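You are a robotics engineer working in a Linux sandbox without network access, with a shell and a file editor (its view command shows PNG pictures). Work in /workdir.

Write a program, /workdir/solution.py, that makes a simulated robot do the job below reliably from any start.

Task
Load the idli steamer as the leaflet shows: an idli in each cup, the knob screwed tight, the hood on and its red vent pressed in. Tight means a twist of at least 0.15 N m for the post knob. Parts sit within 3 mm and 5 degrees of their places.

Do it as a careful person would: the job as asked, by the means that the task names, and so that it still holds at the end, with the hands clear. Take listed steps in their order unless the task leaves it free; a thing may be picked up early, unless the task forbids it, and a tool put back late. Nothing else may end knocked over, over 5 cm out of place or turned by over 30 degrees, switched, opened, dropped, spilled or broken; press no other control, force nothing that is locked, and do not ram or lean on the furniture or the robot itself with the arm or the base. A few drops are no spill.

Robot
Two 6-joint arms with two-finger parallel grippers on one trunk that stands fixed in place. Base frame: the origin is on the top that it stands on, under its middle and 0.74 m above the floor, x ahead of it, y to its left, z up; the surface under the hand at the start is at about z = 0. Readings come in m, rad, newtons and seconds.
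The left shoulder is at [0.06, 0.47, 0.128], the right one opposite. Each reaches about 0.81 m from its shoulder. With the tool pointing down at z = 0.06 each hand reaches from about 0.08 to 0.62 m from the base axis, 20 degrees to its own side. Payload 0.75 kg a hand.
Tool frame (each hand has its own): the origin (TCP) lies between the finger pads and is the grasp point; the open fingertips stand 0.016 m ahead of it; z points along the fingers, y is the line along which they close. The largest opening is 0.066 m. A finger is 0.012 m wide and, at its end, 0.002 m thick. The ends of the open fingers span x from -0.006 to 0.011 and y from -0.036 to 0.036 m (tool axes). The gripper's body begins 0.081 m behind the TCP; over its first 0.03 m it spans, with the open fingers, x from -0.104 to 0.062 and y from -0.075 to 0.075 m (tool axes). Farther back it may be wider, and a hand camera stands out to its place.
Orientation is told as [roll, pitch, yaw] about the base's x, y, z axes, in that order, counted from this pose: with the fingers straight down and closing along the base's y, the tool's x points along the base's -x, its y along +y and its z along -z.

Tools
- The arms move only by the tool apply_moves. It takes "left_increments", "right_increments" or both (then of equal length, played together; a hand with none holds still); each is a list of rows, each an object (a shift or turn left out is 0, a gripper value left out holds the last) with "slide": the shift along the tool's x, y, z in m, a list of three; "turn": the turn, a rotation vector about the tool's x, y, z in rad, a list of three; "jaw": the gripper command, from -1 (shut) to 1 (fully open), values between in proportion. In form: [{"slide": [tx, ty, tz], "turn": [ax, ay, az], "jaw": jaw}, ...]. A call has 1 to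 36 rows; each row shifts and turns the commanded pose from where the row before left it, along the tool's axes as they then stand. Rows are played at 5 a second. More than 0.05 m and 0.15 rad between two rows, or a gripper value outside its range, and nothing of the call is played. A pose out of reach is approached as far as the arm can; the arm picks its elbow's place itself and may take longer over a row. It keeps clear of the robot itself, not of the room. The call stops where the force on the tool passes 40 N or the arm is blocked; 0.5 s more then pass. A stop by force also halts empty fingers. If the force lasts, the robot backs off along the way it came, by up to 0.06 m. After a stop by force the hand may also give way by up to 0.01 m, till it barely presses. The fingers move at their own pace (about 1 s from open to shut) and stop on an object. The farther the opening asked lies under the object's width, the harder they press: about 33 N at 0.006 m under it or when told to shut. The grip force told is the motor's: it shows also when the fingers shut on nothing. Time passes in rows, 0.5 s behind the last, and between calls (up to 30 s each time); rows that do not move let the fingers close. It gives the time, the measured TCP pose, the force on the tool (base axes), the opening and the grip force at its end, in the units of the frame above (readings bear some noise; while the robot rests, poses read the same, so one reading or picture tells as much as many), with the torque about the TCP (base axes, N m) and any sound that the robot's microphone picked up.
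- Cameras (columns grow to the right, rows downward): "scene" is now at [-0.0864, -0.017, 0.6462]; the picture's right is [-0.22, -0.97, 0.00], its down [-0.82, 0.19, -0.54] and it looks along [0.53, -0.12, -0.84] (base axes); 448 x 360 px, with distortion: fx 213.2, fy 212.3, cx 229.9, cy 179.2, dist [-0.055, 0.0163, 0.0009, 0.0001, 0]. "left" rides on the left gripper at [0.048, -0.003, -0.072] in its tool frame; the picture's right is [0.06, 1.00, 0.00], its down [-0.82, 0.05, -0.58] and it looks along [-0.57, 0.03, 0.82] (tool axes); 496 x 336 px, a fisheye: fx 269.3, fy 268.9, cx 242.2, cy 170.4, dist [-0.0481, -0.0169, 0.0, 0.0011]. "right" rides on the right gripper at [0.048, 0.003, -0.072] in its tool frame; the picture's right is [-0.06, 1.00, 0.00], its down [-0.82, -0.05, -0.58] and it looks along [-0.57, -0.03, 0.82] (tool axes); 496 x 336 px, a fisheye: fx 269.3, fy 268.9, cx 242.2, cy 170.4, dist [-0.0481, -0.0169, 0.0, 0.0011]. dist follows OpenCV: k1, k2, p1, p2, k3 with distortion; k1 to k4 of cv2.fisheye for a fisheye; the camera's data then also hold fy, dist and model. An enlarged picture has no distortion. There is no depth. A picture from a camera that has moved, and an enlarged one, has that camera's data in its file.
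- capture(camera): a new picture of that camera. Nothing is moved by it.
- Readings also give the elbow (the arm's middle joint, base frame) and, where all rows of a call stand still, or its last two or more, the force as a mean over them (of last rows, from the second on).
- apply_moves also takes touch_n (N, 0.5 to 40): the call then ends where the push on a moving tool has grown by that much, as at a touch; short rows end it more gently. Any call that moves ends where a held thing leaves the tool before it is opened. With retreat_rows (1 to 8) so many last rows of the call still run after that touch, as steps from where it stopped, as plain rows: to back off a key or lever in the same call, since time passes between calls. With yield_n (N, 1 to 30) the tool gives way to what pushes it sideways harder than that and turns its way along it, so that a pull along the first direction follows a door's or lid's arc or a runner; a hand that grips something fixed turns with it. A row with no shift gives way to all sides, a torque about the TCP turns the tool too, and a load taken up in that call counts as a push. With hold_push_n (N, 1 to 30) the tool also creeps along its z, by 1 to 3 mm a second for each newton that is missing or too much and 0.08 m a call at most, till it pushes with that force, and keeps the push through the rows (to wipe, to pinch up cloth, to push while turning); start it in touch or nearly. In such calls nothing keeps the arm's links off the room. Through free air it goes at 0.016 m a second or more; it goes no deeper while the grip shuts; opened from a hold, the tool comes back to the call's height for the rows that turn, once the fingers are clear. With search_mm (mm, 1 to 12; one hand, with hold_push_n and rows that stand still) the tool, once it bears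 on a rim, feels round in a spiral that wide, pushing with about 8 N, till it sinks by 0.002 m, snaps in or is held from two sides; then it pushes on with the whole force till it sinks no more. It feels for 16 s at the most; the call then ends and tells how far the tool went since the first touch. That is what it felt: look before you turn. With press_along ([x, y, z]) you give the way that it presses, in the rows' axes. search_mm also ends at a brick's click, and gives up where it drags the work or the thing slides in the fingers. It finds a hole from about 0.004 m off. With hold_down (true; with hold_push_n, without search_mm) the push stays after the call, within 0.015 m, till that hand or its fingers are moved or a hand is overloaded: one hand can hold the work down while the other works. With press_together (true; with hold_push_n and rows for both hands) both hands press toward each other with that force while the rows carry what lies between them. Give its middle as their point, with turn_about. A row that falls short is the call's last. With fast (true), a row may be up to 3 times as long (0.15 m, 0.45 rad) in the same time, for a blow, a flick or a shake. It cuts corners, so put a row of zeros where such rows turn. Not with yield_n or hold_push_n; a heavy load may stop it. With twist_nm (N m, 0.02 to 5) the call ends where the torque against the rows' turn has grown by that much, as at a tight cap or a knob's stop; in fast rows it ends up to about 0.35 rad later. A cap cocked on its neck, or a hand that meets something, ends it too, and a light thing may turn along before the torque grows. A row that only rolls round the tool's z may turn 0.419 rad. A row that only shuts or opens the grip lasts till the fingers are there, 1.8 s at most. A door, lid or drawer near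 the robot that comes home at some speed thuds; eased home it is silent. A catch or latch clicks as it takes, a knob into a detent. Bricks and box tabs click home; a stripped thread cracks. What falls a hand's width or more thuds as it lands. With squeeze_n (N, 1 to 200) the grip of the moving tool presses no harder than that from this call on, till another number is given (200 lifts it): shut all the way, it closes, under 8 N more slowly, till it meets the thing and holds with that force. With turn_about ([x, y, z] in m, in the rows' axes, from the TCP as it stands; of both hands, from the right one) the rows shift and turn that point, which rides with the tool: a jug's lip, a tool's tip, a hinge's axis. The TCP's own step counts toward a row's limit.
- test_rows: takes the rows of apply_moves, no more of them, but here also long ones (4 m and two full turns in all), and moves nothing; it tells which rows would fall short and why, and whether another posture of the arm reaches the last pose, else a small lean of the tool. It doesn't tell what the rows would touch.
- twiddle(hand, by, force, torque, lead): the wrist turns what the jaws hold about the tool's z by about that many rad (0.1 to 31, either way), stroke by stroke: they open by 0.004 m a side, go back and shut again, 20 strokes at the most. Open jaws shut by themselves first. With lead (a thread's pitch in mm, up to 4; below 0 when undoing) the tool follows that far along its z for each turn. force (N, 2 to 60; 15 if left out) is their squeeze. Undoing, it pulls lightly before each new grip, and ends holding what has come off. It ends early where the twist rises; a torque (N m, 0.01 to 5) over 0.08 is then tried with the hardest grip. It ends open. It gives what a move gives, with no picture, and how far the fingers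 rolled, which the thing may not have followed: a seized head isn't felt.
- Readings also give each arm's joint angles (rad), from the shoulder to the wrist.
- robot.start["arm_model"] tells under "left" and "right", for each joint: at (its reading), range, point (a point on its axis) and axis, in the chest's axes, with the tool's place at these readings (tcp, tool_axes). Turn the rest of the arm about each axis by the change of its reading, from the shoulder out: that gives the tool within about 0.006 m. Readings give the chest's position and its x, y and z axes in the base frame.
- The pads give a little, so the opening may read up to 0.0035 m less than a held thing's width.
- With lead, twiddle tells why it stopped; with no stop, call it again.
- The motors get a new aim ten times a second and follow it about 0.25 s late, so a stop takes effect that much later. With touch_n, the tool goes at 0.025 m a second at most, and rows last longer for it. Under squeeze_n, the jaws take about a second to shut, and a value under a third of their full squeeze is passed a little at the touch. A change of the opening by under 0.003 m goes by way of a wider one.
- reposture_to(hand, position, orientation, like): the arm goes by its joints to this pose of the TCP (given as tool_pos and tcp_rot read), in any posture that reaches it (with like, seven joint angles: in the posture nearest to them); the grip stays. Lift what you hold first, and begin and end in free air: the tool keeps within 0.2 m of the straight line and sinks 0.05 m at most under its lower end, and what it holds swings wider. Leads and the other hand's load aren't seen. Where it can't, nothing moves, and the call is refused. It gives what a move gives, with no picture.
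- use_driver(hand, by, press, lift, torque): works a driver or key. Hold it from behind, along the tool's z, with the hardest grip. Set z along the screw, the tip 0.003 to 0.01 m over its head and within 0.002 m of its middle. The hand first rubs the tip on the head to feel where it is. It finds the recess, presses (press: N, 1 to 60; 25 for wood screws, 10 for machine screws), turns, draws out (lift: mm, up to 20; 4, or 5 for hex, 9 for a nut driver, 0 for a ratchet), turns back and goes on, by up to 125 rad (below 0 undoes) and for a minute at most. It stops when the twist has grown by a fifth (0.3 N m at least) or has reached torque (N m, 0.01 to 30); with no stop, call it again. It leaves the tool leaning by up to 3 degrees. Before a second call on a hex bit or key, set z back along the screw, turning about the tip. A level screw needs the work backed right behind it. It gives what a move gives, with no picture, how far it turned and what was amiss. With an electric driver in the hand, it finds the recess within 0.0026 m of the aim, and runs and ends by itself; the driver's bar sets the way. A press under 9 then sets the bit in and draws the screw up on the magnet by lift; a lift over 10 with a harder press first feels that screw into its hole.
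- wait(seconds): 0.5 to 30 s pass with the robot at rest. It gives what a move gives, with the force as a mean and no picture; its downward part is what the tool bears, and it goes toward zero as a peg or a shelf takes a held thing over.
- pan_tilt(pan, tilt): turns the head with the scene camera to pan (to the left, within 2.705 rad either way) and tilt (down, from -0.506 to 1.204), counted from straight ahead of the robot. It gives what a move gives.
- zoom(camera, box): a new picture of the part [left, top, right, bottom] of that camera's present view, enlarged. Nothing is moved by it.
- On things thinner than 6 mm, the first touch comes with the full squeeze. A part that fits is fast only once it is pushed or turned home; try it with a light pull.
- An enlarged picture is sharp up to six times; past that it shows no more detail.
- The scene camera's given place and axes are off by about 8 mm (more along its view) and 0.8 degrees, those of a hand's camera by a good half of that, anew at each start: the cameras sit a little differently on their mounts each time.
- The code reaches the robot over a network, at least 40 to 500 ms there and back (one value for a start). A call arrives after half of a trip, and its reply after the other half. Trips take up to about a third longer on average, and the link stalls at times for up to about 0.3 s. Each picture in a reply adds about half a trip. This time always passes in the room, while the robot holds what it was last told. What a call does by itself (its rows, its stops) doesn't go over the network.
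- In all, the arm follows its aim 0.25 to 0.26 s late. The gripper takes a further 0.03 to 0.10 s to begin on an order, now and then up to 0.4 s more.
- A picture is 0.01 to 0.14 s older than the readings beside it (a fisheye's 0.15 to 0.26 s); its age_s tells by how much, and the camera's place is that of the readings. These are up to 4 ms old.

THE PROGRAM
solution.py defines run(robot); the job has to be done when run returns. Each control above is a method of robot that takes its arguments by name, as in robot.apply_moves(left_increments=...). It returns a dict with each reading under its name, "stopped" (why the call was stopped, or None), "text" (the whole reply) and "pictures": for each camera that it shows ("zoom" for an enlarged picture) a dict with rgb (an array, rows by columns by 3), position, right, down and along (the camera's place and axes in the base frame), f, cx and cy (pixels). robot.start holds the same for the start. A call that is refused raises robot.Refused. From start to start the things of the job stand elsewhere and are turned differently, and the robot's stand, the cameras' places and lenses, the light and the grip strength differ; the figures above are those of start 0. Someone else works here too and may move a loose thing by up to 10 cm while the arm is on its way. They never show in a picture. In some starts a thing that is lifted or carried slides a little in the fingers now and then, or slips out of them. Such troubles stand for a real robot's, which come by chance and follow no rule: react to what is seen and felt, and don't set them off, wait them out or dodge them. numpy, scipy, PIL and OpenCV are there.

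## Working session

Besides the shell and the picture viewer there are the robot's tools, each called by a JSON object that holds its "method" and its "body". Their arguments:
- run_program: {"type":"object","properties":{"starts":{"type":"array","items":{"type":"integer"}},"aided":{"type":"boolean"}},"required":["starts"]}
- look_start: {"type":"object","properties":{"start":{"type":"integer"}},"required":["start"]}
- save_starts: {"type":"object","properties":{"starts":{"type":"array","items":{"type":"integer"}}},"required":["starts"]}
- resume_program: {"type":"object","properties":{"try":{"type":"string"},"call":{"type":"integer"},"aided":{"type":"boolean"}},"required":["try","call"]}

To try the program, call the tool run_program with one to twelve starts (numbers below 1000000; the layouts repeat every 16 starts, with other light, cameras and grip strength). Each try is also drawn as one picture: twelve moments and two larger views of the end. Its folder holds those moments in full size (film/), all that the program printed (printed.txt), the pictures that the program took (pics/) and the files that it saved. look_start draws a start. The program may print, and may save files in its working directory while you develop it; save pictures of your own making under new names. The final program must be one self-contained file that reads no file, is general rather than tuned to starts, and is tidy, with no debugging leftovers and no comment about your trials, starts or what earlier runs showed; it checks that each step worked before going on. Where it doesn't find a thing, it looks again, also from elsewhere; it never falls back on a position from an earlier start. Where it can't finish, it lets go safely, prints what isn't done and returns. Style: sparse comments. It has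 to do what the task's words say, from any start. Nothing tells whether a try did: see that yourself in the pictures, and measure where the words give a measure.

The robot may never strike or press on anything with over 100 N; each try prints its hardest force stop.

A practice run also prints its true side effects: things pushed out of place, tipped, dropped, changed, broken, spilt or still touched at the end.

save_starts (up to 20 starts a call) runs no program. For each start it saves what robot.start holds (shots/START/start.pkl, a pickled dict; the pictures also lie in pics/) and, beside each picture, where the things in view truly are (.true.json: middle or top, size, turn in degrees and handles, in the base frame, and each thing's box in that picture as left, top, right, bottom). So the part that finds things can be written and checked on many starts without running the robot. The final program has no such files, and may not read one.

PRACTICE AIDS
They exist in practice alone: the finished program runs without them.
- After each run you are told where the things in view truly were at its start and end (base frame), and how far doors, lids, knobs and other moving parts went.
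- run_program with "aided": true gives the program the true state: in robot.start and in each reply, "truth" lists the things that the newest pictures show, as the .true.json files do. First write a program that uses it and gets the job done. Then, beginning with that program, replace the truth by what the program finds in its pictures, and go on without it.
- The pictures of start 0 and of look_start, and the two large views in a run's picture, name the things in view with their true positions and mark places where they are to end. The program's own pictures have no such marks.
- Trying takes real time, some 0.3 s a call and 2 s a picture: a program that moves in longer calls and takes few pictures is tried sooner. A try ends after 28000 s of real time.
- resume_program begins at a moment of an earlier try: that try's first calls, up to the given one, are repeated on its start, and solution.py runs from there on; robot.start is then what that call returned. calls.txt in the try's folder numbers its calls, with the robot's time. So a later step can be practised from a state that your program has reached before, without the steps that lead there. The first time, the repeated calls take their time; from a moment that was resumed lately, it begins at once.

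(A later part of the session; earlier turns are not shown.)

```bash
cd /workdir && cat src/p4_arm.py src/p5_plan.py
```

```text
# --------------------------------------------------------------------- arm

class Trouble(Exception):
    pass


SLIDING = np.array([2.2, 7.5, 6.3, 3.5, 3., 2.5]) * MM     # how far a moving joint trails its command
STICKING = np.array([6., 11., 9., 7.5, 8., 6.5]) * MM      # how far the command must lead to start it
STIFFNESS = np.array([43, 265, 227, 10, 37, 10.4])         # N m for each rad that it trails
SUBSETS = [list(c) for n in range(1, 7) for c in itertools.combinations(range(6), n)]
OPEN = .066


class Arm:
    """One arm, driven joint by joint with its friction and sag made up for.

    error holds the joints' zero errors, the misplacement of the arm's foot and that of its camera.
    """

    def __init__(self, robot, side):
        self.robot, self.side = robot, side
        self.foot = shift(*SHOULDER[side])
        self.error = np.zeros(18)
        self.read(robot.start)
        self.mount = inv(self.foot @ forward(self.q)) @ stated_pose(robot.start['pictures'][side])
        self.command, self.bias = self.q.copy(), np.zeros(6)
        self.load = self.grip = None
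        self.heard, self.fault = [], None

    def read(self, reply):
        self.reply = reply
        self.width = reply[self.side + '_width']
        q = np.delete(reply[self.side + '_joint angles'], 2) * ([-1, 1, 1, -1, 1, -1] if self.side == 'left' else 1)
        T = shift(*reply[self.side + '_tool_pos'])
        T[:3, :3] = Rotation.from_euler('xyz', reply[self.side + '_tcp_rot']).as_matrix()
        other = inverse(inv(self.foot) @ T @ DOWN)
        self.q = (q + other) / 2 if np.abs(other - q).max() < .02 else q

    def tool(self, q=None, error=None):
        error = self.error if error is None else error
        return self.foot @ step(error[6:12]) @ forward((self.q if q is None else q) + error[:6])

    def lens(self, error=None):
        return self.mount @ step((self.error if error is None else error)[12:])

    def joints(self, T):
        return inverse(inv(self.foot @ step(self.error[6:12])) @ T) - self.error[:6]

    def call(self, rows, **options):
        """False where the rows were stopped or fell short; the command is then what the joints read."""
        self.read(self.robot.apply_moves(**{self.side + '_increments': rows}, **options))
        text = self.reply['text']
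        self.heard += [word for word in ('snap', 'pop', 'crack') if word in text.partition('heard:')[2].split('\n')[0]]
        self.fault = self.reply['stopped'] or 'out of reach' in text and 'out of reach'
        if self.fault:
            self.command, self.bias = self.q.copy(), np.zeros(6)
        return not self.fault

    def play(self, commands, **options):
        for part in np.split(commands, range(36, len(commands), 36)):
            T = forward(np.vstack([self.command, part]))
            if not self.call([{'slide': d[:3].tolist(), 'turn': d[3:].tolist()} for d in gap(inv(T[:-1]) @ T[1:])], **options):
                return False
            self.command = part[-1]
        return True

    def follow(self, path, free=True, **options):
        """Runs through the joint readings in path, a row each. free: nothing is touched on the way."""
        way, turned, last, commands = np.zeros(6), self.q.copy(), self.q, []
        for q in path:
            now = np.where(np.abs(q - last) > 4e-4, np.sign(q - last), way)
            turned = np.where(now != way, last, turned)
            way, last = now, np.where(np.abs(q - last) > 4e-4, q, last)
            commands.append(q + self.bias + SLIDING * way)
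        if not self.play(np.array(commands), **options):
            return False
        lead = self.command - self.q
        if free:
            slid = np.abs(path[-1] - turned) > .008
            self.bias = np.where(slid, .2 * self.bias + .8 * (lead - SLIDING * way),
                                 np.clip(self.bias, lead - STICKING, lead + STICKING))
        return True

    def paced(self, path, speed):
        """Rows along a joint path that ease in and out."""
        T = forward(path)
        spin = np.arccos(np.clip(((T[1:, :3, :3] * T[:-1, :3, :3]).sum((1, 2)) - 1) / 2, -1, 1))
        rate = min(.55, 4 * speed + .1)
        cost = np.max([norm(np.diff(T[:, :3, 3], axis=0)) / speed, spin / rate,
                       np.abs(np.diff(path, axis=0)).max(1) / (1.6 * rate)], 0)
        along = np.r_[0, np.cumsum(cost + 1e-9)]
        ease = min(4, int(along[-1] * 5))
        pace = np.convolve(np.ones(int(np.ceil(along[-1] * 5))), np.ones(ease + 1))
        at = np.cumsum(pace) / pace.sum() * along[-1]
        return np.array([np.interp(at, along, column) for column in path.T]).T

    def straight(self, *goals):
        """Joint paths of straight moves from here through the goals."""
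        poses = [self.tool(), *goals]
        return [self.joints(between(A, B, np.linspace(0, 1, 12))) for A, B in zip(poses, poses[1:])]

    def slide(self, *goals, speed=.06, **options):
        legs = self.straight(*goals)
        if not all(smooth(leg) for leg in legs):
            raise Trouble('a straight move is out of reach')
        return self.follow(np.vstack([self.paced(leg, speed) for leg in legs]), **options)

    def settle(self, goal, point, slack, tries=7):
        """Nudges single joints till the tool's point and axes are within slack (across, up, angle) of goal."""
        weight = 1 / np.repeat(slack, [2, 1, 3])

        def miss(q):
            T = self.tool(q)
            return weight * np.r_[put(goal, point) - put(T, point), gap(goal @ inv(T))[3:]]

        for attempt in range(tries):
            e = miss(self.q)
            if norm(e) < 1 + .08 * attempt:
                return True
            J = np.array([(e - miss(self.q + d * 1e-4)) / 1e-4 for d in np.eye(6)]).T
            options = []
            for some in SUBSETS:
                A, d = J[:, some], np.zeros(6)
                d[some] = np.linalg.solve(A.T @ A + 2e3 * np.eye(len(some)), A.T @ e)
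                d = np.sign(d) * np.clip(np.abs(d), STICKING - SLIDING, .025)
                options.append((np.sum((J @ d - e) ** 2) + np.sum((A * .0015) ** 2), d))
            d = min(options, key=lambda option: option[0])[1]
            before, way = self.q, np.sign(d)
            if not self.play(np.tile(before + d + self.bias + SLIDING * way, (2, 1))):
                return False
            slid = (self.q - before) * way > .0015
            lead = self.command - self.q - SLIDING * way
            self.bias = np.clip(np.where(slid, .3 * self.bias + .7 * lead, self.bias + .002 * way),
                                self.bias - .006, self.bias + .006)
        return norm(miss(self.q)) < 1.6

    def press(self, force):
        """Bears straight down from where the tool is, with that force and no other."""
        rise = (self.tool(self.q + 1e-4 * np.eye(6))[:, 2, 3] - self.tool()[2, 3]) / 1e-4
        goal = self.q + self.bias - force * rise / STIFFNESS
        return self.play(self.command + np.outer([.4, .8, 1], goal - self.command))

    def roll(self, angle, pace, **options):
        """Turns the last joint alone, by at most pace a row."""
        rows = int(abs(angle) / pace) + 1
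        return self.play(self.command + np.outer(np.arange(1, rows + 1) * angle / rows, np.eye(6)[5]), **options)

    def jaws(self, width, **options):
        return self.call([{'jaw': float(np.clip(2 * width / OPEN - 1, -1, 1))}, {}], **options)

    def picture(self, points=None):
        """A picture from this hand, enlarged round the given points."""
        pose = self.tool() @ self.lens()
        wide = Cam(self.robot.start['pictures'][self.side], pose)
        box = None if points is None else wide.box(points)
        if box is None:
            cam = Cam(self.robot.capture(camera=self.side)['pictures'][self.side], pose)
        else:
            cam = Cam(self.robot.zoom(camera=self.side, box=box)['pictures']['zoom'], pose)
        for finger in finger_hulls(self.width):
            cam.cover(put(self.tool(), finger))
        return cam


def smooth(path):
    return bool(np.isfinite(path).all() and np.abs(np.diff(path, axis=0)).max() < .7
                and (path > np.minimum(LOW + [0, 0, .3, 0, .08, 0], path[0] - .01)).all() and (path < np.maximum(HIGH, path[0] + .01)).all())


# ---------------------------------------------------------------- clearance

def block(near, far, pitch=9):
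    """Points on the faces between two rectangles, each given as (x0, x1, y0, y1, z) in mm."""
    near, far = np.array(near, float), np.array(far, float)
    size = np.abs([max(near[1] - near[0], far[1] - far[0]), max(near[3] - near[2], far[3] - far[2]), far[4] - near[4]])
    u = np.stack(np.meshgrid(*[np.linspace(0, 1, int(s / pitch) + 2) for s in size]), -1).reshape(-1, 3)
    u = u[((u == 0) | (u == 1)).any(1)]
    r = near + u[:, 2:] * (far - near)
    return np.c_[r[:, 0] + u[:, 0] * (r[:, 1] - r[:, 0]), r[:, 2] + u[:, 1] * (r[:, 3] - r[:, 2]), r[:, 4]] * MM


FINGER = np.vstack([block((-5, 5, 0, 1.5, 16), (-10, 8, 1.5, 7.5, 1), 5), block((-12, 10, 2, 10, -6), (-27, 20, 5, 25, -45), 12),
                    block((-22, 20, 5, 25, -57), (-20, 20, 5, 25, -68), 14)])
BODY = np.vstack([block((-17, 17, -75, 75, -70), (-19, 19, -75, 75, -92), 12), block((-31, 31, -35, 35, -88), (-40, 16, -20, 20, -130), 14),
                  block((30, 42, -3, 3, -79), (30, 42, -3, 3, -85)),
                  put(shift(.048, 0, -.072) @ turn('y', rad(-35)), block((-7, 7, -7, 7, 2), (-7, 7, -7, 7, -14))),
                  put(shift(-.0825, 0, -.1046) @ turn('y', rad(25)), block((-21, 21, -21, 21, 0), (-21, 21, -21, 21, -23), 11)),
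                  block((-62, -45, -12, 12, -112), (-62, -45, -12, 12, -128), 12)])
FIXTURES = [(0, 0, .055, .05), (0, 0, .035, 1.)] + [
    column for x, y, _ in SHOULDER.values() for column in ((x, y, .1, .02), (x, y, .065, .15), (x - .11, y, .07, .075))]
BARRED = [(0, 0, .066)] + [(x, y, .129) for x, y, _ in SHOULDER.values()]      # the robot keeps its open fingers out of these
LEAFLET_LEAN, LEAFLET_HEIGHT = rad(26), .27


def finger_points(width):
    side = FINGER + [.003, width / 2, 0]
    return side, side * [1, -1, 1]


def finger_hulls(width):
    side = block((-5, 5, 0, 1.5, 16), (-30, 21, 7, 30, -56), 6) + [.003, width / 2, 0]
    return side, side * [1, -1, 1]


class Space:
    """What the arms must keep clear of: upright columns (x, y, radius, top) and leaning leaflets (x, y0, y1)."""

    def __init__(self, columns, leaflets):
        self.columns, self.leaflets = np.array(FIXTURES + list(columns), float), leaflets

    def distance(self, X, reach):
        """How far each point is from the nearest obstacle; exact up to reach."""
        x, y, z = X.reshape(-1, 3).T.astype(np.float32)
        d = z + .002
        for x0, y0, y1 in self.leaflets:
            k = np.flatnonzero(x > x0 - reach)
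            face = (x0 - x[k]) * np.cos(LEAFLET_LEAN) + z[k] * np.sin(LEAFLET_LEAN)
            d[k] = np.minimum(d[k], outside(outside(face, z[k] - LEAFLET_HEIGHT), np.maximum(y0 - y[k], y[k] - y1)))
        index, ceiling = np.arange(len(d)), np.inf
        for cx, cy, r, top in sorted(self.columns.tolist(), key=lambda column: -column[3]):
            if top < ceiling - .015:
                ceiling, k = top, np.flatnonzero(z < top + reach)
                x, y, z, index = x[k], y[k], z[k], index[k]
            k = np.flatnonzero((np.abs(x - cx) < r + reach) & (np.abs(y - cy) < r + reach))
            d[index[k]] = np.minimum(d[index[k]], outside(np.hypot(x[k] - cx, y[k] - cy) - r, z[k] - top))
        return d.reshape(X.shape[:-1])

    def margin(self, arm, q, width, least=0., load=None):
        """Clearance of each posture, as a share of the room that its tightest point should have."""
        tool = arm.tool(q)
        points = np.vstack([*finger_points(width), BODY] + ([] if load is None else [load]))
        wanted = np.maximum(np.clip(.002 + .11 * (.016 - points[:, 2]), .002, .012), least)
        share = (self.distance(put(tool, points), .025) / wanted).min(-1)
        sides = put(tool, [[0, .045, -.02], [0, -.045, -.02]])[..., :2]
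        for x, y, r in BARRED:
            share = np.minimum(share, (norm(sides - [x, y]).min(-1) - r) / .004)
        wrist = put(tool, [[0, 0, -.145], [0, 0, -.17], [0, 0, -.2]])
        fore = put(arm.foot @ elbow(q), np.outer(np.linspace(.1, .28, 7), [1, 0, 0]))
        return np.minimum(share, ((self.distance(np.concatenate([wrist, fore], -2), .07) - .036) / .018).min(-1))

    def cost(self, arm, poses, width):
        """poses: for each candidate the tool poses that it passes through."""
        q = arm.joints(poses)
        cost = strain(q).max(-1)
        cost[~(np.abs(np.diff(q, axis=-2)).max((-1, -2)) < 1.2)] = np.inf
        fit = np.isfinite(cost)
        if fit.any():
            share = self.margin(arm, q[fit].reshape(-1, 6), width).reshape(fit.sum(), -1).min(-1)
            cost[fit] += np.where(share > .3, 3 / np.clip(share, .3, 1.6) ** 2 - 3 / 1.6 ** 2, np.inf)
        return cost

    def climb(self, arm, P, height, width, load):
        """Two joint paths from P to that height: straight up, then drawn in and tipped if the arm is too short."""
        top = next((T for T in shift(0, 0, np.linspace(max(height - P[2, 3], 0), 0, 6)) @ P if np.isfinite(strain(arm.joints(T)))), P)
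        first, short = arm.joints(between(P, top, np.linspace(0, 1, 12))), height - top[2, 3]
        toward = unit((P[:3, 3] - arm.foot[:3, 3]) * [1, 1, 0])
        options = [(.3, first[-1:])]
        for inward, tip in itertools.product((0, .06, .12), (0, .25, .5)) if short > .01 else ():
            T = step([0, 0, 0, *np.cross(toward, [0, 0, tip])]) @ top
            T[:3, 3] = top[:3, 3] - inward * toward + [0, 0, short]
            leg = arm.joints(between(top, T, np.linspace(0, 1, 8)))
            if smooth(leg) and np.isfinite(strain(leg[-1])):
                options.append((min(self.margin(arm, leg, width, .008, load).min(), 1) - inward - .3 * tip, leg))
        return first, max(options, key=lambda option: option[0])[1]

    def route(self, arm, goal, width, load=None):
        """Joint paths up, across and down to goal, as low as there is room for."""
        start, best = arm.tool(), (0, None)
        for height in np.arange(min(start[2, 3], goal[2, 3], .42), .43, .025):
            (rise, leave), (sink, arrive) = (self.climb(arm, P, height, width, load) for P in (start, goal))
            for across in crossings(arm, leave[-1], arrive[-1], height):
                legs = [leg for leg in (rise, leave, across, arrive[::-1], sink[::-1]) if not np.ptp(leg, axis=0).max() < 1e-3]
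                if all(map(smooth, legs)):
                    share = self.margin(arm, across, width, .015, load)
                    # The ends may be tighter than is asked of the way between them.
                    near = [np.clip(s + 12 * norm(arm.tool(across)[:, :3, 3] - P[:3, 3]) + .6 * norm(across - q), .05, 1)
                            for s, P, q in ((.8 * share[0], start, rise[0]), (.8 * share[-1], goal, sink[0]))]
                    score = (share / np.minimum(*near)).min()
                    if score >= 1:
                        return legs
                    best = max(best, (score, legs), key=lambda option: option[0])
        if best[0] < .55:
            raise Trouble('no clear way for the %s arm' % arm.side)
        return best[1]


def outside(a, b):
    return np.sqrt(np.maximum(a, 0) ** 2 + np.maximum(b, 0) ** 2) + np.minimum(np.maximum(a, b), 0)


def crossings(arm, q0, q1, height):
    """Ways from one posture to another: swinging round the shoulder, joint by joint, and drawn in on the way."""
    u = np.linspace(0, 1, 25)[:, None]
    ends = []
    for T in arm.tool(np.array([q0, q1])):
        x, y, z = T[:3, 3] - arm.foot[:3, 3]
        yaw, tilt, roll = Rotation.from_matrix((T @ DOWN)[:3, :3]).as_euler('ZYX')
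        ends.append(np.array([np.arctan2(y, x), np.hypot(x, y), z, wrap(yaw - np.arctan2(y, x)), tilt, roll]))
    for inward in (0, .08, .16):
        az, r, z, yaw, tilt, roll = (ends[0] + u * (ends[1] - ends[0])).T
        arc = np.minimum(1, 1.6 * np.sin(np.pi * u[:, 0])) * (inward > 0)
        r, z = np.maximum(r - inward * arc, np.minimum(r, .24)), z + arc * np.maximum(height - arm.foot[2, 3] - z, 0)
        yield arm.joints(arm.foot @ turn('z', az) @ shift(r, 0, z) @ turn('z', yaw) @ turn('y', tilt) @ turn('x', roll) @ DOWN)
        if not inward:
            yield q0 + u * (q1 - q0)
```

```bash
cd /workdir && cat src/p6_job.py
```

```text
# ------------------------------------------------- knowing where things are

class Thing:
    def __init__(self, kind, T):
        self.kind, self.T = kind, T
        self.aboard = self.home = kind is DISH      # it lies on the steamer; it sits there as it should
        self.missing, self.failed, self.bearing = False, [], None

    @property
    def place(self):
        return self.T[:3, 3]

    def hull(self, pad=0.):
        hull = self.kind.hull
        if self.kind is MOULD:
            hull = np.vstack([hull * [1.09, 1.09, 1], hull * [.85, .85, 0], circle(24) * .0144 + [0, 0, HUB * MM]])
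        return put(self.T, hull + pad * unit(hull * [1, 1, 0]))

    def columns(self, pad=0.):
        if lean(self.T) > .3:
            X = self.hull()
            return [(*X.mean(0)[:2], norm(X - X.mean(0)).max() + pad, X[:, 2].max() + pad)]
        return [(*put(self.T, [x, y, top / 2])[:2], r + pad, self.T[2, 3] + top + pad) for x, y, r, top in self.kind.columns]


AREA = np.array([.27, -.13, 0]), np.array([.36, .51])
PARK = {'left': shift(.3, .42, .3) @ DOWN, 'right': shift(.3, -.47, .3) @ DOWN}
ARM_ERROR = np.r_[[.04] * 6, [.005] * 3, [.01] * 3, [.006] * 3, [.008] * 3]
HEAD_ERROR = np.r_[.008, .008, .012, [.014] * 3]
THIRD, PLAY = 2 * np.pi / 3, rad(8)
COUNT = {MOULD: 3, HOOD: 1, KNOB: 1, VENT: 1, CAKE: 9}
SMALL = CAKE, KNOB, VENT
ANYWHERE = (.03, .03, .03, .08, .08, .2)


class World:
    """The arms, the things on the table and the cameras' calibration."""

    def __init__(self, robot):
        self.robot = robot
        self.left, self.right = self.arms = Arm(robot, 'left'), Arm(robot, 'right')
        self.things, self.leaflets, self.sightings, self.marks = [], [], [], []
        self.head, self.head_error = None, np.zeros(6)
        self.clutter, self.phantoms, self.bare = [], [], np.zeros((0, 3))
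        self.tiers, self.calibrated, self.pad = [], False, 0.

    def all(self, kind, aboard=None):
        return [t for t in self.things if t.kind is kind and aboard in (None, t.aboard)]

    def one(self, kind):
        return next(iter(self.all(kind)), None)

    def space(self, *without, extra=()):
        skip = [*without, *(arm.load for arm in self.arms)]
        return Space([c for t in [*self.things, *extra] if t not in skip and not t.missing for c in t.columns(self.pad)] + self.clutter,
                     [(x - self.pad, y0 - self.pad, y1 + self.pad) for x, y0, y1 in self.leaflets])

    def move_steamer(self, part, T):
        """Brings the part to T and the steamer with it; a mould may tilt and turn a little by itself."""
        yaw = wrap(heading(T) - heading(self.one(DISH).T), THIRD) if part.kind is MOULD else 0
        moved = shift(*put(T, part.kind.middle)) @ turn('z', yaw * (abs(yaw) > PLAY)) @ shift(*-put(part.T, part.kind.middle))
        own, floor = T @ inv(part.T), part.place[2] - .003
        for thing in self.things:
            if thing.aboard:
                carried = part.kind is MOULD and thing.kind in (MOULD, CAKE) and thing.place[2] > floor
                thing.T = (own if carried else moved) @ thing.T

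    def go(self, arm, goal, speed=.16):
        load = None
        if arm.load:
            load = put(arm.grip, np.vstack([circle(12 + int(r * 400)) * r + [x, y, -.008] for x, y, r, _ in arm.load.kind.columns]))
        legs = self.space().route(arm, goal, arm.width, load)
        if legs and not arm.follow(np.vstack([arm.paced(leg, speed) for leg in legs])):
            raise Trouble('the %s arm was stopped: %s' % (arm.side, arm.fault))

    def park(self, arm):
        if norm(arm.tool()[:3, 3] - PARK[arm.side][:3, 3]) > .06:
            lift, fold = .17 * (arm.tool()[2, 3] < .29), max(.75 - arm.q[2], 0)
            if not self.things and lift + fold:
                arm.follow(arm.paced(arm.q + np.outer([0, 1], [0, -lift - fold / 2, fold, 0, -fold / 2, 0]), .15))
            self.go(arm, PARK[arm.side])

    def overview(self):
        """The whole work area from the head, pieced together from enlarged pictures."""
        if self.head is None:
            self.robot.pan_tilt(pan=-.08, tilt=1.02)
            picture = self.robot.capture(camera='scene')['pictures']['scene']
            self.head = Cam(picture, stated_pose(picture))
        corners = np.array([AREA[0] + [*(AREA[1] * s), 0] for s in itertools.product((-1, 1), (-1, 1))] + [[.58, 0, .19]])
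        uv = np.clip(self.head.project(corners), 3, self.head.size - 3)
        edge = np.ptp(uv, axis=0) / (3, 2)
        zoom = 3.4
        whole = dict(f=self.head.f[0] * zoom, rgb=np.zeros((*((np.ptp(uv, axis=0)[::-1] + 24) * zoom).astype(int), 3), np.uint8))
        whole['cx'], whole['cy'] = (self.head.centre - uv.min(0) + 12) * zoom
        for cell in itertools.product(range(3), range(2)):
            low = uv.min(0) + edge * cell
            tile = self.robot.zoom(camera='scene', box=[int(v) for v in np.r_[low - 2, low + edge + 2]])['pictures']['zoom']
            k = whole['f'] / tile['f']
            warp = np.array([[k, 0, whole['cx'] - k * tile['cx']], [0, k, whole['cy'] - k * tile['cy']]])
            cv2.warpAffine(tile['rgb'], warp, whole['rgb'].shape[1::-1], whole['rgb'], cv2.INTER_LINEAR, cv2.BORDER_TRANSPARENT)
        return Cam(whole, self.head.pose @ step(self.head_error))

    def check_steamer(self):
        """Makes sure from the head that nobody has moved the steamer."""
        dish = self.one(DISH)
        picture = self.robot.zoom(camera='scene', box=self.head.box(dish.hull(.02)))['pictures']['zoom']
        score = likeness(Cam(picture, self.head.pose @ step(self.head_error)), DISH, grid(dish.place, .004, .004), .005).max()
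        if score < .2:
            raise Trouble('the steamer is not where it was')

    def find_leaflets(self, cam):
        """The leaflets stand behind the things, each on a long edge between table and paper."""
        x, y = np.arange(self.one(DISH).place[0] + .1, .75, .002), np.arange(-.66, .66, .004)
        rgb, seen = cam.read(cam.project(np.stack(np.broadcast_arrays(x[:, None], y, 0.), -1)))
        table = np.median(np.log(cam.read(cam.project(grid([.2, 0, 0], .15, .01)))[0] + 4), 0)
        colour = np.log(rgb + 4) - table
        pale = colour[..., 2] - colour[..., 0]
        paper = cv2.blur(ramp(pale, .1, .2) * ramp(colour[..., 1], -.1, .05) * seen, (5, 1))
        wood = cv2.blur(ramp(np.abs(pale), .16, .08) * seen, (5, 1))
        edge = np.roll(paper, -2, 0) * np.roll(wood, 4, 0)
        edge[:4] = edge[-8:] = 0
        self.leaflets = []
        for _ in range(2):
            row = cv2.blur(edge, (1, 3)).sum(1).argmax()
            on = cv2.blur(paper[row + 1:row + 6].max(0)[None], (9, 1))[0] > .5
            runs = [r for r in np.split(np.arange(len(y)), np.flatnonzero(np.diff(on)) + 1) if on[r[0]]]
            run = max(runs, key=lambda r: edge[row, r].sum(), default=[])
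            if edge[row, run].sum() > 10:
                self.leaflets.append((x[row], y[run[0]], y[run[-1]] if y[run[-1]] < .3 else .8))
                edge[:, max(run[0] - 5, 0):run[-1] + 5] = 0

    def vacant(self, places, radius, *without):
        """Whether something that wide can stand at each of the places."""
        free = np.ones(len(places), bool)
        for x, y, r, _ in self.space(*without).columns:
            free &= norm(places[:, :2] - [x, y]) > r - self.pad + radius
        for x, y0, y1 in self.leaflets:
            free &= (places[:, 0] < x - radius) | (places[:, 1] < y0 - .12) | (places[:, 1] > y1 + radius)
        return free

    def detect(self, cam, kind, middle, half, count):
        """Poses of up to count things of that kind that stand free on the table."""
        loose = [t for t in self.things if (kind is DISH if t.aboard else t.kind in (kind, *SMALL))]
        found, others = [], [(t.kind.shape, t.T) for t in self.things if t.kind in (DISH, MOULD) and t not in loose and not t.missing]
        radius = .7 * kind.columns[0, 2]
        for score, place in seek(cam, kind, middle, half, 2 * count + 1, lambda places: self.vacant(places, radius, *loose)):
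            T = mould_pose(cam, place) if kind is MOULD else shift(*place)
            prior = ANYWHERE if self.pad and kind in (DISH, MOULD) else (.01, .01, .004, .02, .02, .2)
            stack = [(MOULD.shape, T @ inv(self.one(DISH).T) @ t.T) for t in self.tiers if kind is DISH]
            fit = Fit([cam], kind.shape, T, [6, 4, 2] if kind in (DISH, MOULD) else [3, 2], prior, others + stack)
            worth = (score + fit.share) / 2
            if kind is HOOD:
                worth = (worth + Fit([cam], GLASS, fit.T, [6, 3, 2], (.004, .004, .004, .01, .01, 1), others).share) / 2
            elif kind in SMALL and cam.model is None:       # from the head, gleams on steel look much alike
                worth -= .18 + .1 * sum(norm(place - p) < .02 for p in self.phantoms)
            if score > .3 and worth > .42:
                found.append((worth, fit))
        return [fit for _, fit in sorted(found, key=lambda f: -f[0])[:count]]

    def find_steamer(self, cam):
        dish = self.one(DISH)
        for fit in self.detect(cam, DISH, *((dish.place * [1, 1, 0], .13) if dish else AREA), 1):
            T = shift(*fit.T[:2, 3])
            if dish is None:
                dish = Thing(DISH, T)
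                self.things.append(dish)
                self.note('head', np.zeros(6), dish, cam, fit)
            elif self.calibrated and norm(T[:2, 3] - dish.place[:2]) > .012:
                self.move_steamer(dish, T)
                for top in self.tiers[-1:]:
                    self.move_steamer(top, top.T @ turn('z', wrap(heading(mould_pose(cam, top.place)) - heading(top.T), THIRD)))
            dish.bearing = unit(put(inv(cam.pose), fit.T[:3, 3]))

    def survey(self):
        """Looks over the table from the head and brings the things on it up to date."""
        for arm in self.arms:
            self.park(arm)
        cam, self.clutter = self.overview(), []
        self.find_steamer(cam)
        for kind in COUNT:
            if kind is HOOD and not self.leaflets and self.one(DISH):
                self.find_leaflets(cam)
            if kind is KNOB:
                self.mask(cam)
            wanted = COUNT[kind] - len(self.all(kind, aboard=True))
            for thing, fit in self.match(kind, cam, self.detect(cam, kind, *AREA, wanted + 1) if wanted else []):
                thing.bearing = unit(put(inv(cam.pose), fit.T[:3, 3]))
                if kind is MOULD and self.pad:
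                    self.note('head', np.zeros(6), thing, cam, fit)
        self.map_table(cam)

    def map_table(self, cam):
        """Finds how much bare table lies round each place, and the small things that are no parts."""
        pitch = .003
        places = grid(*AREA, pitch)
        places = places.reshape(-1, len(np.unique(places[:, 0])), 3)
        light = np.log(cam.read(cam.project(places))[0] + 4)
        hue, shade = np.diff(light), light.mean(-1)
        odd = norm(cv2.blur(hue - np.median(hue[norm(places - [.2, 0, 0]) < .2], 0), (3, 3))) > .1
        odd |= np.abs(shade - cv2.GaussianBlur(shade, (0, 0), 2)) > .13
        odd = cv2.morphologyEx(odd.astype(np.uint8), cv2.MORPH_OPEN, np.ones((2, 2)))
        room = cv2.distanceTransform(1 - odd, cv2.DIST_L2, 5) * pitch
        self.bare = np.dstack([places[..., :2], room])[::7, ::7].reshape(-1, 3)
        count, blobs = cv2.connectedComponents(odd)
        for X in (places[blobs == i] for i in range(1, count)):
            middle, radius = X.mean(0), norm(X - X.mean(0)).max()
            if len(X) > 40 and radius < .04 and self.vacant(middle[None], .018)[0]:
                self.clutter.append((*middle[:2], radius, .022))

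    def mask(self, cam):
        """Blanks out the steamer and the hood's knob."""
        for thing in [t for t in self.things if t.aboard or t.kind is HOOD and not t.missing]:
            cam.cover(thing.hull())
            if thing.kind is DISH:
                cam.cover(put(thing.T, np.vstack([circle(8) * .006, circle(8) * .004 + [0, 0, STUD_TOP * MM]])), 0)

    def match(self, kind, cam, fits):
        """Hands each pose found to the thing known there, else to a missing or a new one, else to one whose place is empty."""
        free, pairs = [t for t in self.all(kind, aboard=False) if all(t is not arm.load for arm in self.arms)], []

        def claim(thing, fit):
            way = norm(thing.place - fit.T[:3, 3])
            if thing.missing or way < .025:
                return way + thing.missing
            return way + (3 if cam.read(cam.project(thing.hull(.005)))[1].all() else np.inf)

        for fit in sorted(fits, key=lambda fit: min([claim(t, fit) for t in free] + [1])):
            thing = min(free, key=lambda t: claim(t, fit), default=None)
            cost = claim(thing, fit) if thing else np.inf
            if cost > 3 and len(self.all(kind)) < COUNT[kind]:
                thing = Thing(kind, fit.T)
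                self.things.append(thing)
            elif cost < 3.13:
                free.remove(thing)
            else:
                continue
            thing.T, thing.missing = shift(*fit.T[:2, 3], 0) @ turn('z', heading(fit.T)), False
            pairs.append((thing, fit))
        return pairs

    def note(self, who, q, thing, cam, fit):
        """Keeps a sighting of the dish or a mould on the table for the calibration."""
        if thing not in self.marks:
            self.marks.append(thing)
        spread = 2 * inv(fit.information + np.eye(6)) + np.diag(np.square([4e-4] * 3 + [.002] * 3))
        self.sightings.append((who, q, self.marks.index(thing), inv(fit.T) @ cam.pose, np.linalg.cholesky(inv(spread)).T))

    def solve(self):
        """Finds the errors of both arms and of the head that best explain the sightings."""
        who, q, mark, seen, root = map(np.array, zip(*self.sightings))
        start = np.array([[*t.place[:2], heading(t.T)] for t in self.marks]).ravel()

        def residuals(x):
            eyes, marks = np.tile(self.head.pose @ step(x[36:42]), (len(who), 1, 1)), x[42:].reshape(-1, 3)
            poses = (shift(marks[:, 0], marks[:, 1]) @ turn('z', marks[:, 2]))[mark]
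            for arm, error in zip(self.arms, (x[:18], x[18:36])):
                own, fingers = who == arm.side, (who == arm.side) & (mark < 0)
                eyes[own] = arm.tool(q[own], error) @ arm.lens(error)
                poses[fingers] = arm.tool(q[fingers], error)
            r = (root @ gap(seen @ inv(eyes) @ poses)[..., None]).ravel()
            return np.r_[r / (1 + (r / 2.5) ** 2) ** .25, x[:42] / np.r_[ARM_ERROR, ARM_ERROR, HEAD_ERROR], (x[42:] - start) / .1]

        result = least_squares(residuals, np.r_[self.left.error, self.right.error, self.head_error, start], x_scale=.01, max_nfev=15)
        self.left.error, self.right.error, self.head_error = np.split(result.x[:42], [18, 36])
        for thing, (x, y, yaw) in zip(self.marks, result.x[42:].reshape(-1, 3)):
            thing.T = shift(x, y) @ turn('z', yaw)
        return result.fun[:6 * len(who)].reshape(-1, 6)

    def view(self, arm, point, yaw, tilt, near=.2):
        """Brings the hand's camera as near to the point as is safe, from a side counted from the arm's own."""
        toward = point - arm.foot[:3, 3]
        reach = np.arange(near, .42, .02)
        poses = (shift(*point) @ hand(np.arctan2(toward[1], toward[0]) + rad(yaw), rad(tilt))
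                 @ shift(-.048 + .276 * reach, 0, .072 - .961 * reach))
        space, stay = self.space(), np.stack([poses, poses], 1)
        good = np.flatnonzero(np.maximum(space.cost(arm, stay, OPEN), space.cost(arm, stay, 0)) < 2)
        if len(good):
            self.go(arm, poses[good[0]])
        return len(good) > 0

    def find_fingers(self, arm, cams):
        """Where the fingers are in the hand's pictures tells how its camera sits."""
        shape, lens = fingers_shape(arm.width), arm.lens()
        for cam in cams:
            cam.pose, cam.blind = lens, Cam(self.robot.start['pictures'][arm.side], lens).blind
        X, _, out, _ = shape.outline(lens[:3, 3])
        moves = np.array(list(itertools.product(np.arange(-14, 15, 1.), repeat=3)))[::3, None] * MM
        dark = cv2.GaussianBlur(np.mean([tint(cam.rgb, 'dark') for cam in cams], 0) ** 2, (0, 0), 1.5)
        inner, outer = (dark[tuple(np.clip(cams[0].project(X[::3] + out[::3] * side + moves), 0, cams[0].size - 1).astype(int).T[::-1])]
                        for side in (-.0012, .0012))
        fit = Fit(cams, shape, shift(*moves[(inner - outer).sum(0).argmax(), 0]), [6, 4, 3, 2, 2], [.004] * 3 + [.006] * 3)
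        if fit.share > .4:
            spread = 8 * inv(fit.information + np.eye(6)) + np.diag(np.square([1e-4] * 3 + [.004] * 3))
            self.sightings.append((arm.side, np.zeros(6), -1, inv(fit.T) @ lens, np.linalg.cholesky(inv(spread)).T))
        return fit

    def study(self, arm, cam, first):
        """Fits the dish and the moulds in one picture of a hand and updates the calibration."""
        for thing in sorted(self.marks, key=lambda t: t is not first):
            cam.pose = arm.tool() @ arm.lens()
            if cam.read(cam.project(thing.hull()))[1].mean() < .45 or norm(thing.place - cam.pose[:3, 3]) > .45:
                continue
            guess = thing.T
            if sum(s[0] == arm.side for s in self.sightings) < 6:
                found = seek(cam, thing.kind, thing.place, .06 if thing is first else .03)
                guess = shift(*found[0][1] - thing.place) @ guess if found else guess
            others = [(t.kind.shape, t.T) for t in self.marks if t is not thing]
            fit = Fit([cam], thing.kind.shape, guess, [9, 7, 5, 4, 3, 2, 2], ANYWHERE, others)
            if fit.share > .6 and fit.count > 40:
                self.note(arm.side, arm.q, thing, cam, fit)
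                if thing is first:
                    self.solve()

    def find_post(self):
        """Finds how the three-sided post is turned, from close views of its top."""
        arm, dish, neck = self.right, self.one(DISH), shift(0, 0, .135)
        yaws, scores, prior = rad(np.arange(0, 120, 2)), [], [.003] * 5 + [.001]
        for yaw, tilt in ((0, 5), (-40, 20), (0, 40), (40, 20), (-20, 35), (20, 35)):
            if len(scores) < 4 and self.view(arm, dish.place + neck[:3, 3], yaw, tilt, .13):
                cam = arm.picture(put(shift(*dish.place) @ neck, .025 * np.vstack([np.eye(3), -np.eye(3)])))
                rough = Fit([cam], POST, shift(*dish.place), [30, 20, 12, 8], prior, pivot=neck).T
                fits = [Fit([cam], POST, rough @ turn('z', a - heading(rough)), [12, 6, 3], prior, pivot=neck) for a in yaws]
                if max(fit.share for fit in fits) > .6:
                    scores.append([sharpness(cam, POST, fit.T) for fit in fits])
        if len(scores) < 2:
            raise Trouble('the post was not seen well enough')
        score = np.sum(scores, 0)
        near = score.argmax() + np.arange(-2, 3)
        weight = score.take(near, mode='wrap') - score.take(near, mode='wrap').min()
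        dish.T = shift(*dish.place) @ turn('z', wrap(np.average(near, weights=weight) * yaws[1], THIRD))

    def tour(self, arm, views):
        cams = []
        for thing, yaw, tilt in views:
            self.pad = .02 if sum(s[0] == arm.side for s in self.sightings) > 2 else .04
            if self.view(arm, thing.place + [0, 0, .025], yaw, tilt):
                cams.append(arm.picture())
                self.study(arm, cams[-1], thing)
        if sum(s[0] == arm.side for s in self.sightings) < 4:
            raise Trouble('the %s hand saw too little to check its camera' % arm.side)
        self.find_fingers(arm, cams)
        self.solve()
        self.park(arm)

    def calibrate(self):
        """Both hands look at the dish and the moulds from several sides."""
        for arm in self.arms:
            self.park(arm)
        self.things, self.sightings, self.marks, self.pad = [], [], [], .02
        self.survey()
        if len(self.marks) < 4:
            raise Trouble('the dish and the three moulds were not all found')
        dish = self.one(DISH)
        near, middle, far = sorted(self.all(MOULD), key=lambda t: norm(t.place - SHOULDER['right']))
        self.tour(self.left, ((far, 0, 20), (middle, 45, 0), (middle, -35, 35), (near, 30, 35), (near, -40, 5)))
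        self.tour(self.right, ((near, -30, 35), (middle, 0, 35), (near, 35, 10), (dish, 40, 30), (dish, 0, 0),
                               (dish, -60, 10), (dish, -25, 40), (dish, 110, -15)))
        known, self.pad = [(t.T, t.bearing) for t in self.marks], 0.
        self.survey()
        if any(norm(t.bearing - bearing) > .007 for t, (_, bearing) in zip(self.marks, known)):
            raise Trouble('something was moved while the cameras were checked')
        for thing, (T, _) in zip(self.marks, known):
            thing.T = T
        self.calibrated = True
```

```bash
cd /workdir && cat src/p7_work.py; cat dev/dry.py dev/fake.py
```

```text
# ------------------------------------------------------- taking and putting

YAWS = rad(np.arange(0, 360, 7.5))
THIRDS = THIRD * np.arange(3)
SQUEEZE = {CAKE: 10, MOULD: 200, KNOB: 200, VENT: 200, HOOD: 200}
HOVER = {CAKE: .05, MOULD: .085, KNOB: .05, VENT: .05, HOOD: .06}
SPIRAL = np.vstack([np.zeros(3), .002 * circle(6), .004 * circle(10)])
SLIDES = [EYE, shift(0, 0, .006), shift(0, 0, -.006), shift(.006), shift(-.006), shift(0, 0, .012)]
SWINGS = list(turn('y', np.outer([.15, .3, .45, .6, .8], [1, -1]).ravel()))
CLEARING = np.array([.25, -.08, 0])


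def up(height, T):
    return shift(0, 0, height) @ T


def back(T, way):
    return T @ shift(0, 0, -way)


def opening(kind, spare):
    return min(kind.width + spare, OPEN)


def grasps(kind, tilts):
    """Tool poses in the part's own frame, by tilt and yaw."""
    return back(shift(*kind.middle) @ hand(YAWS, rad(tilts)[:, None]), kind.depth)


def passes(G, way, rise):
    """The poses that a hand goes through at G: drawn back along the fingers, there, and lifted."""
    return np.stack([back(G, way), back(G, way / 2), G, up(rise / 2, G), up(rise, G)], -3)


def best_of(fits):
    """The first fit that is good enough, else the best, where the first has a start."""
    tried = []
    for fit in fits:
        if fit.strength > .85:
            return fit
        tried.append(fit)
    return max(tried, key=lambda fit: fit.strength + .07 * (fit is tried[0]))


class Hands(World):

    def screens(self, thing):
        """What may hide the thing from a hand's camera."""
        return [(t.kind.shape, t.T) for t in self.things if t is not thing and not t.missing and norm(t.place - thing.place) < .2]

    def sight(self, arm, thing, doubt, cam=None):
        """The pose of a thing as the hand's camera sees it, sought within doubt of its known place; or None."""
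        kind = thing.kind
        cam = cam or arm.picture(None if kind is DISH else thing.hull(doubt))
        tip = .03 if kind is CAKE or thing.aboard and kind is not DISH else .005
        prior = (.008, .008, .002 if thing.aboard or kind is CAKE else .0012, tip, tip, .1 if kind is MOULD else .001)

        def guesses():
            if doubt < .01 or thing.aboard:
                yield thing.T
            for _, place in seek(cam, kind, thing.place, doubt, 3) if doubt >= .01 else ():
                guess = shift(*place - thing.place) @ thing.T
                if kind is MOULD and norm(place - thing.place) > .015:
                    guess = guess @ turn('z', wrap(heading(mould_pose(cam, place)) - heading(guess), THIRD))
                yield guess
            if doubt >= .01 and not thing.aboard:
                yield from shift(*np.vstack([np.zeros(3), .007 * circle(5)]).T) @ thing.T

        def fitted(T):
            return Fit([cam], POST if kind is DISH else kind.shape, T, narrowing(cam, put(T, kind.middle), min(doubt, .006)),
                       prior, self.screens(thing), shift(*kind.middle))

        fit = best_of(map(fitted, guesses()))
        if kind is CAKE and .5 < fit.strength < .85:        # it may lean on something
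            fit = best_of([fit, fitted(fit.T)])
        return fit.T if fit.good else None

    def look(self, arm, thing, doubt=.025, cam=None):
        """Brings a thing's pose up to date; the whole steamer goes with any part that sits on it."""
        T = self.sight(arm, thing, doubt, cam)
        if T is not None and thing.home:
            self.move_steamer(thing, T)
        elif T is not None:
            thing.T = T
        return T is not None

    def pick_cost(self, arm, thing, tilts, gone=(), extra=()):
        kind = thing.kind
        poses = thing.T @ grasps(kind, tilts)
        cost = self.space(thing, *gone, extra=extra).cost(arm, passes(poses, HOVER[kind], .03), opening(kind, .013))
        for pose in thing.failed:
            cost += 3 * ramp(norm((poses - pose)[..., :3, :3].reshape(*cost.shape, 9)), 1.2, 0)
        return cost

    def put_cost(self, arm, thing, target, tilts, rise):
        """By tilt and grasp yaw, for the best of the turns that the part may be given at target."""
        kind = thing.kind
        cost = self.space(thing).cost(arm, passes(target @ grasps(kind, tilts), .03, rise), opening(kind, .008))
        if kind is MOULD and target[2, 3] > .01:
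            return np.tile(cost.reshape(len(tilts), 3, -1).min(1), 3)
        return cost.min(1, keepdims=True)

    def distrust(self, thing, why):
        """The thing has to be found anew."""
        thing.missing, thing.aboard = not thing.home, thing.home
        self.phantoms.append(thing.place)
        raise Trouble(why % thing.kind.name)

    def grasp(self, arm, thing, tilts, later):
        """Shuts the fingers on the thing with the best grasp, given what each would cost later on."""
        kind = thing.kind
        for _ in range(3):
            cost, before = self.pick_cost(arm, thing, tilts) + later, thing.place
            if not np.isfinite(cost).any():
                self.distrust(thing, 'there is no room to grasp the %s')
            grasp = grasps(kind, tilts)[np.unravel_index(cost.argmin(), cost.shape)]
            thing.failed.append(thing.T @ grasp)
            self.go(arm, back(thing.T @ grasp, HOVER[kind]))
            if not self.look(arm, thing):
                self.distrust(thing, 'the %s is not where it was')
            if norm(thing.place - before) < .01:
                break
            thing.failed.pop()
        goal = thing.T @ grasp
        arm.jaws(opening(kind, .013))
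        arm.slide(back(goal, .012))
        arm.slide(goal, speed=.04, free=False)
        if not arm.settle(goal, [0, 0, kind.depth], (.001, .001, .025)) and norm((arm.tool() - goal)[:3, 3]) > .003:
            arm.slide(back(goal, .04), free=False)
            raise Trouble('the fingers did not get round the ' + kind.name)
        arm.jaws(0, squeeze_n=SQUEEZE[kind])
        arm.load, arm.grip = thing, inv(arm.tool()) @ thing.T
        arm.grip[1, 3] -= put(arm.grip, kind.middle)[1]
        self.check_grip(arm)

    def take(self, arm, thing, tilts, later):
        self.grasp(arm, thing, tilts, later)
        thing.aboard = False
        arm.slide(up(.025, arm.tool()))
        self.look_at_load(arm)
        thing.failed = []

    def check_grip(self, arm):
        thing = arm.load
        thing.T = arm.tool() @ arm.grip
        if abs(arm.width + .001 - thing.kind.width) > .005:
            arm.load, thing.missing, thing.aboard = None, not thing.home, thing.home
            raise Trouble('the %s is not in the fingers' % thing.kind.name)

    def look_at_load(self, arm):
        """Measures how the load lies in the fingers; returns how far it has slid."""
        self.check_grip(arm)
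        thing, kind = arm.load, arm.load.kind
        cam, before = arm.picture(thing.hull(.012)), thing.hull()
        prior = (.002 if kind is KNOB else .004, .0007, .004, .015, .04 if kind in (CAKE, KNOB) else .1, .015)

        def fitted(T, doubt):
            return Fit([cam], kind.shape, T, narrowing(cam, put(T, kind.middle), doubt), prior, pivot=inv(T) @ pads)

        pads = arm.tool() @ shift(0, 0, kind.depth)
        slips = [(EYE, .002)] + [(slip, .006) for slip in SLIDES + SWINGS[:2 if kind is CAKE else None]]
        fit = best_of(fitted(pads @ slip @ inv(pads) @ thing.T, doubt) for slip, doubt in slips)
        if norm(put(fit.T, kind.hull) - put(thing.T, kind.hull)).max() > .003:
            fit = fitted(fit.T, .003)
        if fit.strength < .45:
            raise Trouble('the %s lies badly in the fingers' % kind.name)
        thing.T, arm.grip = fit.T, inv(arm.tool()) @ fit.T
        return norm(thing.hull() - before).max()

    def room(self, arm, target, rise, turns=YAWS):
        """The cost of putting the load at target, for each of the turns about target's axis."""
        poses = target @ turn('z', turns) @ inv(arm.grip)
        return self.space().cost(arm, passes(poses, .03, rise), opening(arm.load.kind, .008))

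    def bring(self, arm, target, rise, turns=YAWS):
        """Carries the load to rise above target; returns the best of the turns."""
        cost = self.room(arm, target, rise, turns)
        if not np.isfinite(cost).any():
            raise Trouble('no room to put the %s down' % arm.load.kind.name)
        turned = turn('z', turns[cost.argmin()])
        self.go(arm, up(rise, target @ turned @ inv(arm.grip)))
        if self.look_at_load(arm) > .004 and not np.isfinite(self.room(arm, target @ turned, rise, np.zeros(1))).all():
            raise Trouble('the %s has slid too far in the fingers' % arm.load.kind.name)
        return turned

    def aim(self, arm, T, slack):
        """Moves the load to T, closely."""
        for _ in range(3):
            arm.slide(T @ inv(arm.grip), speed=.05)
            arm.settle(T @ inv(arm.grip), arm.grip[:3, 3], slack)
            if self.look_at_load(arm) < .0012:
                break

    def lower(self, arm, T, speed=.04):
        """Moves the load toward T, in touch with something; returns how far it stays above."""
        arm.slide(T @ inv(arm.grip), speed=speed, free=False)
        self.check_grip(arm)
        return arm.load.place[2] - T[2, 3]

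    def release(self, arm, way=.03):
        thing, arm.load = arm.load, None
        arm.jaws(opening(thing.kind, .008))
        arm.slide(back(arm.tool(), way))

    def set_down(self, arm, spot):
        thing = arm.load
        spot = spot @ self.bring(arm, spot, .03)
        self.lower(arm, up(-.002, spot))
        self.release(arm)
        thing.T = shift(*thing.place[:2]) @ turn('z', heading(thing.T))

    def spots(self, thing):
        """Free places on the table, the handiest first."""
        radius = thing.kind.columns[0, 2] + .028
        places = self.bare[self.bare[:, 2] > radius] * [1, 1, 0]
        places = places[self.vacant(places, radius, thing) & (places[:, 0] > .1)]
        return shift(*places[np.argsort(norm(places - CLEARING))].T)

    def relay(self, thing, tilts, gone=(), extra=()):
        """Moves a thing to where the right hand can grasp it with one of the tilts, if there is such a place."""
        anyhow = np.arange(-30, 61, 10)
        for arm in sorted(self.arms, key=lambda arm: norm(thing.place - arm.foot[:3, 3]) + .1 * (arm is self.left)):
            pick = self.pick_cost(arm, thing, anyhow)
            for spot in self.spots(thing)[:120 * (pick.min() < 12):3]:
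                if self.pick_cost(self.right, Thing(thing.kind, spot), tilts, [thing, *gone], extra).min() < 1.5:
                    later = self.put_cost(arm, thing, spot, anyhow, .03)
                    if later.min() < 1.5 and (pick + later).min() < 14:
                        self.park(self.left if arm is self.right else self.right)
                        self.take(arm, thing, anyhow, later)
                        self.set_down(arm, spot)
                        self.park(self.left)
                        return
"""Dry run of the plan on saved layouts: perception stubbed by the truth."""
import sys,os,pickle,json,glob,types,time
sys.path[:0]=['/workdir','/workdir/dev']; os.makedirs('/workdir/tmp/dry'+sys.argv[1],exist_ok=True); os.chdir('/workdir/tmp/dry'+sys.argv[1])
exec(''.join(open(f).read() for f in sorted(glob.glob('/workdir/src/p[1-9]*.py'))+['/workdir/src/dbg.py']))
import fake
S=types.SimpleNamespace(**globals())
NAMES={'steamer dish':DISH,'idli mould':MOULD,'idli':CAKE,'post knob':KNOB,'steam vent':VENT,'steamer hood':HOOD}
LX=[.565,.545,.545,.515,.59,.59,.535,.555,.565,.525,.585,.515,.52,.59,.555,.52]
LY=[-.2,-.14,-.06,-.04,-.07,-.11,-.06,-.07,-.1,-.05,-.11,-.05,-.04,-.1,-.07,-.06]
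def dry(s):
    f=fake.Fake(s,S); job=Job(f); f.calls=0; worst=[9,None]
    def calibrate():
        for c in ('scene','left','right'):
            for t in json.load(open(f'/workdir/shots/{s}/pics/000_{c}.true.json'))['things']:
                k=NAMES[t['name']]; T=shift(*t['centre'][:2],max(t['foot_top_z'][0],0))@turn('z',rad(t['yaw']+90))@shift(.0049 if k is MOULD else 0)
                if not any(norm(T[:3,3]-U.place)<.005 for U in job.things): job.things.append(Thing(k,T))
        job.leaflets=[(LX[s],LY[s]-.4,LY[s]),(LX[s],.27,.8)]; job.pad=0; job.marks=[1]; job.calibrated=True
        P=grid([.25,-.03,0],(.2,.27),.021); job.bare=np.c_[P[:,:2],P[:,0]*0+.2]
        for a in job.arms: f.T[a.side]=PARK[a.side].copy()
        for a in job.arms: a.read(f.reply()); a.command=a.q.copy()
    job.calibrate=calibrate
    def survey():
        for a in job.arms: job.park(a)
        for t in job.things: t.missing=False
    job.survey=survey
    job.sight=lambda arm,thing,*a,**k: thing.T
    job.look_at_load=lambda arm: job.check_grip(arm) or 0.
    for name in ('check_steamer','find_post'): setattr(job,name,lambda *a,**k: True)
    move=f.apply_moves
    def apply_moves(**k):
        f.calls+=1; r=move(**k); ST['t']=f.t
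        for a in job.arms:
            if f.w[a.side]<.001:
                near=min(job.things,key=lambda t:norm(put(t.T,t.kind.middle)-put(f.T[a.side],[0,0,t.kind.depth]))); f.w[a.side]=near.kind.width-.001
        return f.reply()
    f.apply_moves=apply_moves
    def twiddle(**k): f.w['right']=.036; return dict(f.reply(),stopped='twist')
    f.twiddle=twiddle; t0=time.time(); out='ok'
    try:
        def screw():
            k=job.one(KNOB); job.release(job.right); k.T=up(KNOB_SEAT,job.one(DISH).T); k.home=True
        job.screw_knob=screw
        while job.remaining():
            action=job.remaining()[0]
            if action.__name__=='press_vent': job.right.press=lambda f: job.right.heard.append('snap')
            action()
        job.park(job.right)
    except Trouble as e: out='%s: %s'%(action.__name__,e)
    print(s,out,'robot %.0f s, %d calls, cpu %.0f s'%(f.t,f.calls,time.time()-t0),flush=True)
SLIDING*=0
for s in map(int,sys.argv[2:]): log('=====',s); dry(s)
"""Kinematic stand-in for the robot, to catch slips in the code before a run."""
import pickle,json,numpy as np
from scipy.spatial.transform import Rotation as Ro
class Fake:
    class Refused(Exception): pass
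    def __init__(s,n,S):
        s.S=S; s.start=pickle.load(open(f'/workdir/shots/{n}/start.pkl','rb')); s.t=0
        s.truth=json.load(open(f'/workdir/shots/{n}/pics/000_scene.true.json'))['things']; s.start['truth']=s.truth
        s.T={}; s.w={'left':.066,'right':.066}
        for h in s.w:
            T=S.shift(*s.start[h+'_tool_pos']); T[:3,:3]=Ro.from_euler('xyz',s.start[h+'_tcp_rot']).as_matrix(); s.T[h]=T@S.DOWN
    def reply(s):
        r=dict(stopped=None,text='',time_s=s.t,truth=s.truth)
        for h,T in s.T.items():
            q=s.S.inverse(s.S.shift(*-s.S.SHOULDER[h])@T)*([-1,1,1,-1,1,-1] if h=='left' else 1)
            r.update({h+'_tool_pos':T[:3,3],h+'_tcp_rot':Ro.from_matrix((T@s.S.DOWN)[:3,:3]).as_euler('xyz'),h+'_joint angles':np.insert(q,2,0),h+'_width':s.w[h],h+'_grasp_force':0,h+'_ft_force':[0,0,0],h+'_moment':[0,0,0]})
        return r
    def apply_moves(s,**k):
        for h in s.T:
            for row in k.get(h+'_increments',[]):
                d=np.r_[row.get('slide',[0,0,0]),row.get('turn',[0,0,0])]; assert np.linalg.norm(d[:3])<.05 and (np.linalg.norm(d[3:])<.1501 or np.linalg.norm(d[:5])<1e-9 and abs(d[5])<.41),d
                s.T[h]=s.T[h]@s.S.step(d); s.t+=.2
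                if 'jaw' in row: s.w[h]=.033*(row['jaw']+1)
        s.t+=.6; return s.reply()
    def pan_tilt(s,**k): return s.reply()
    def capture(s,camera): return dict(pictures={camera:s.start['pictures'][camera]},truth=s.truth)
    def zoom(s,camera,box): return dict(pictures={'zoom':s.start['pictures'][camera]},truth=s.truth)
```

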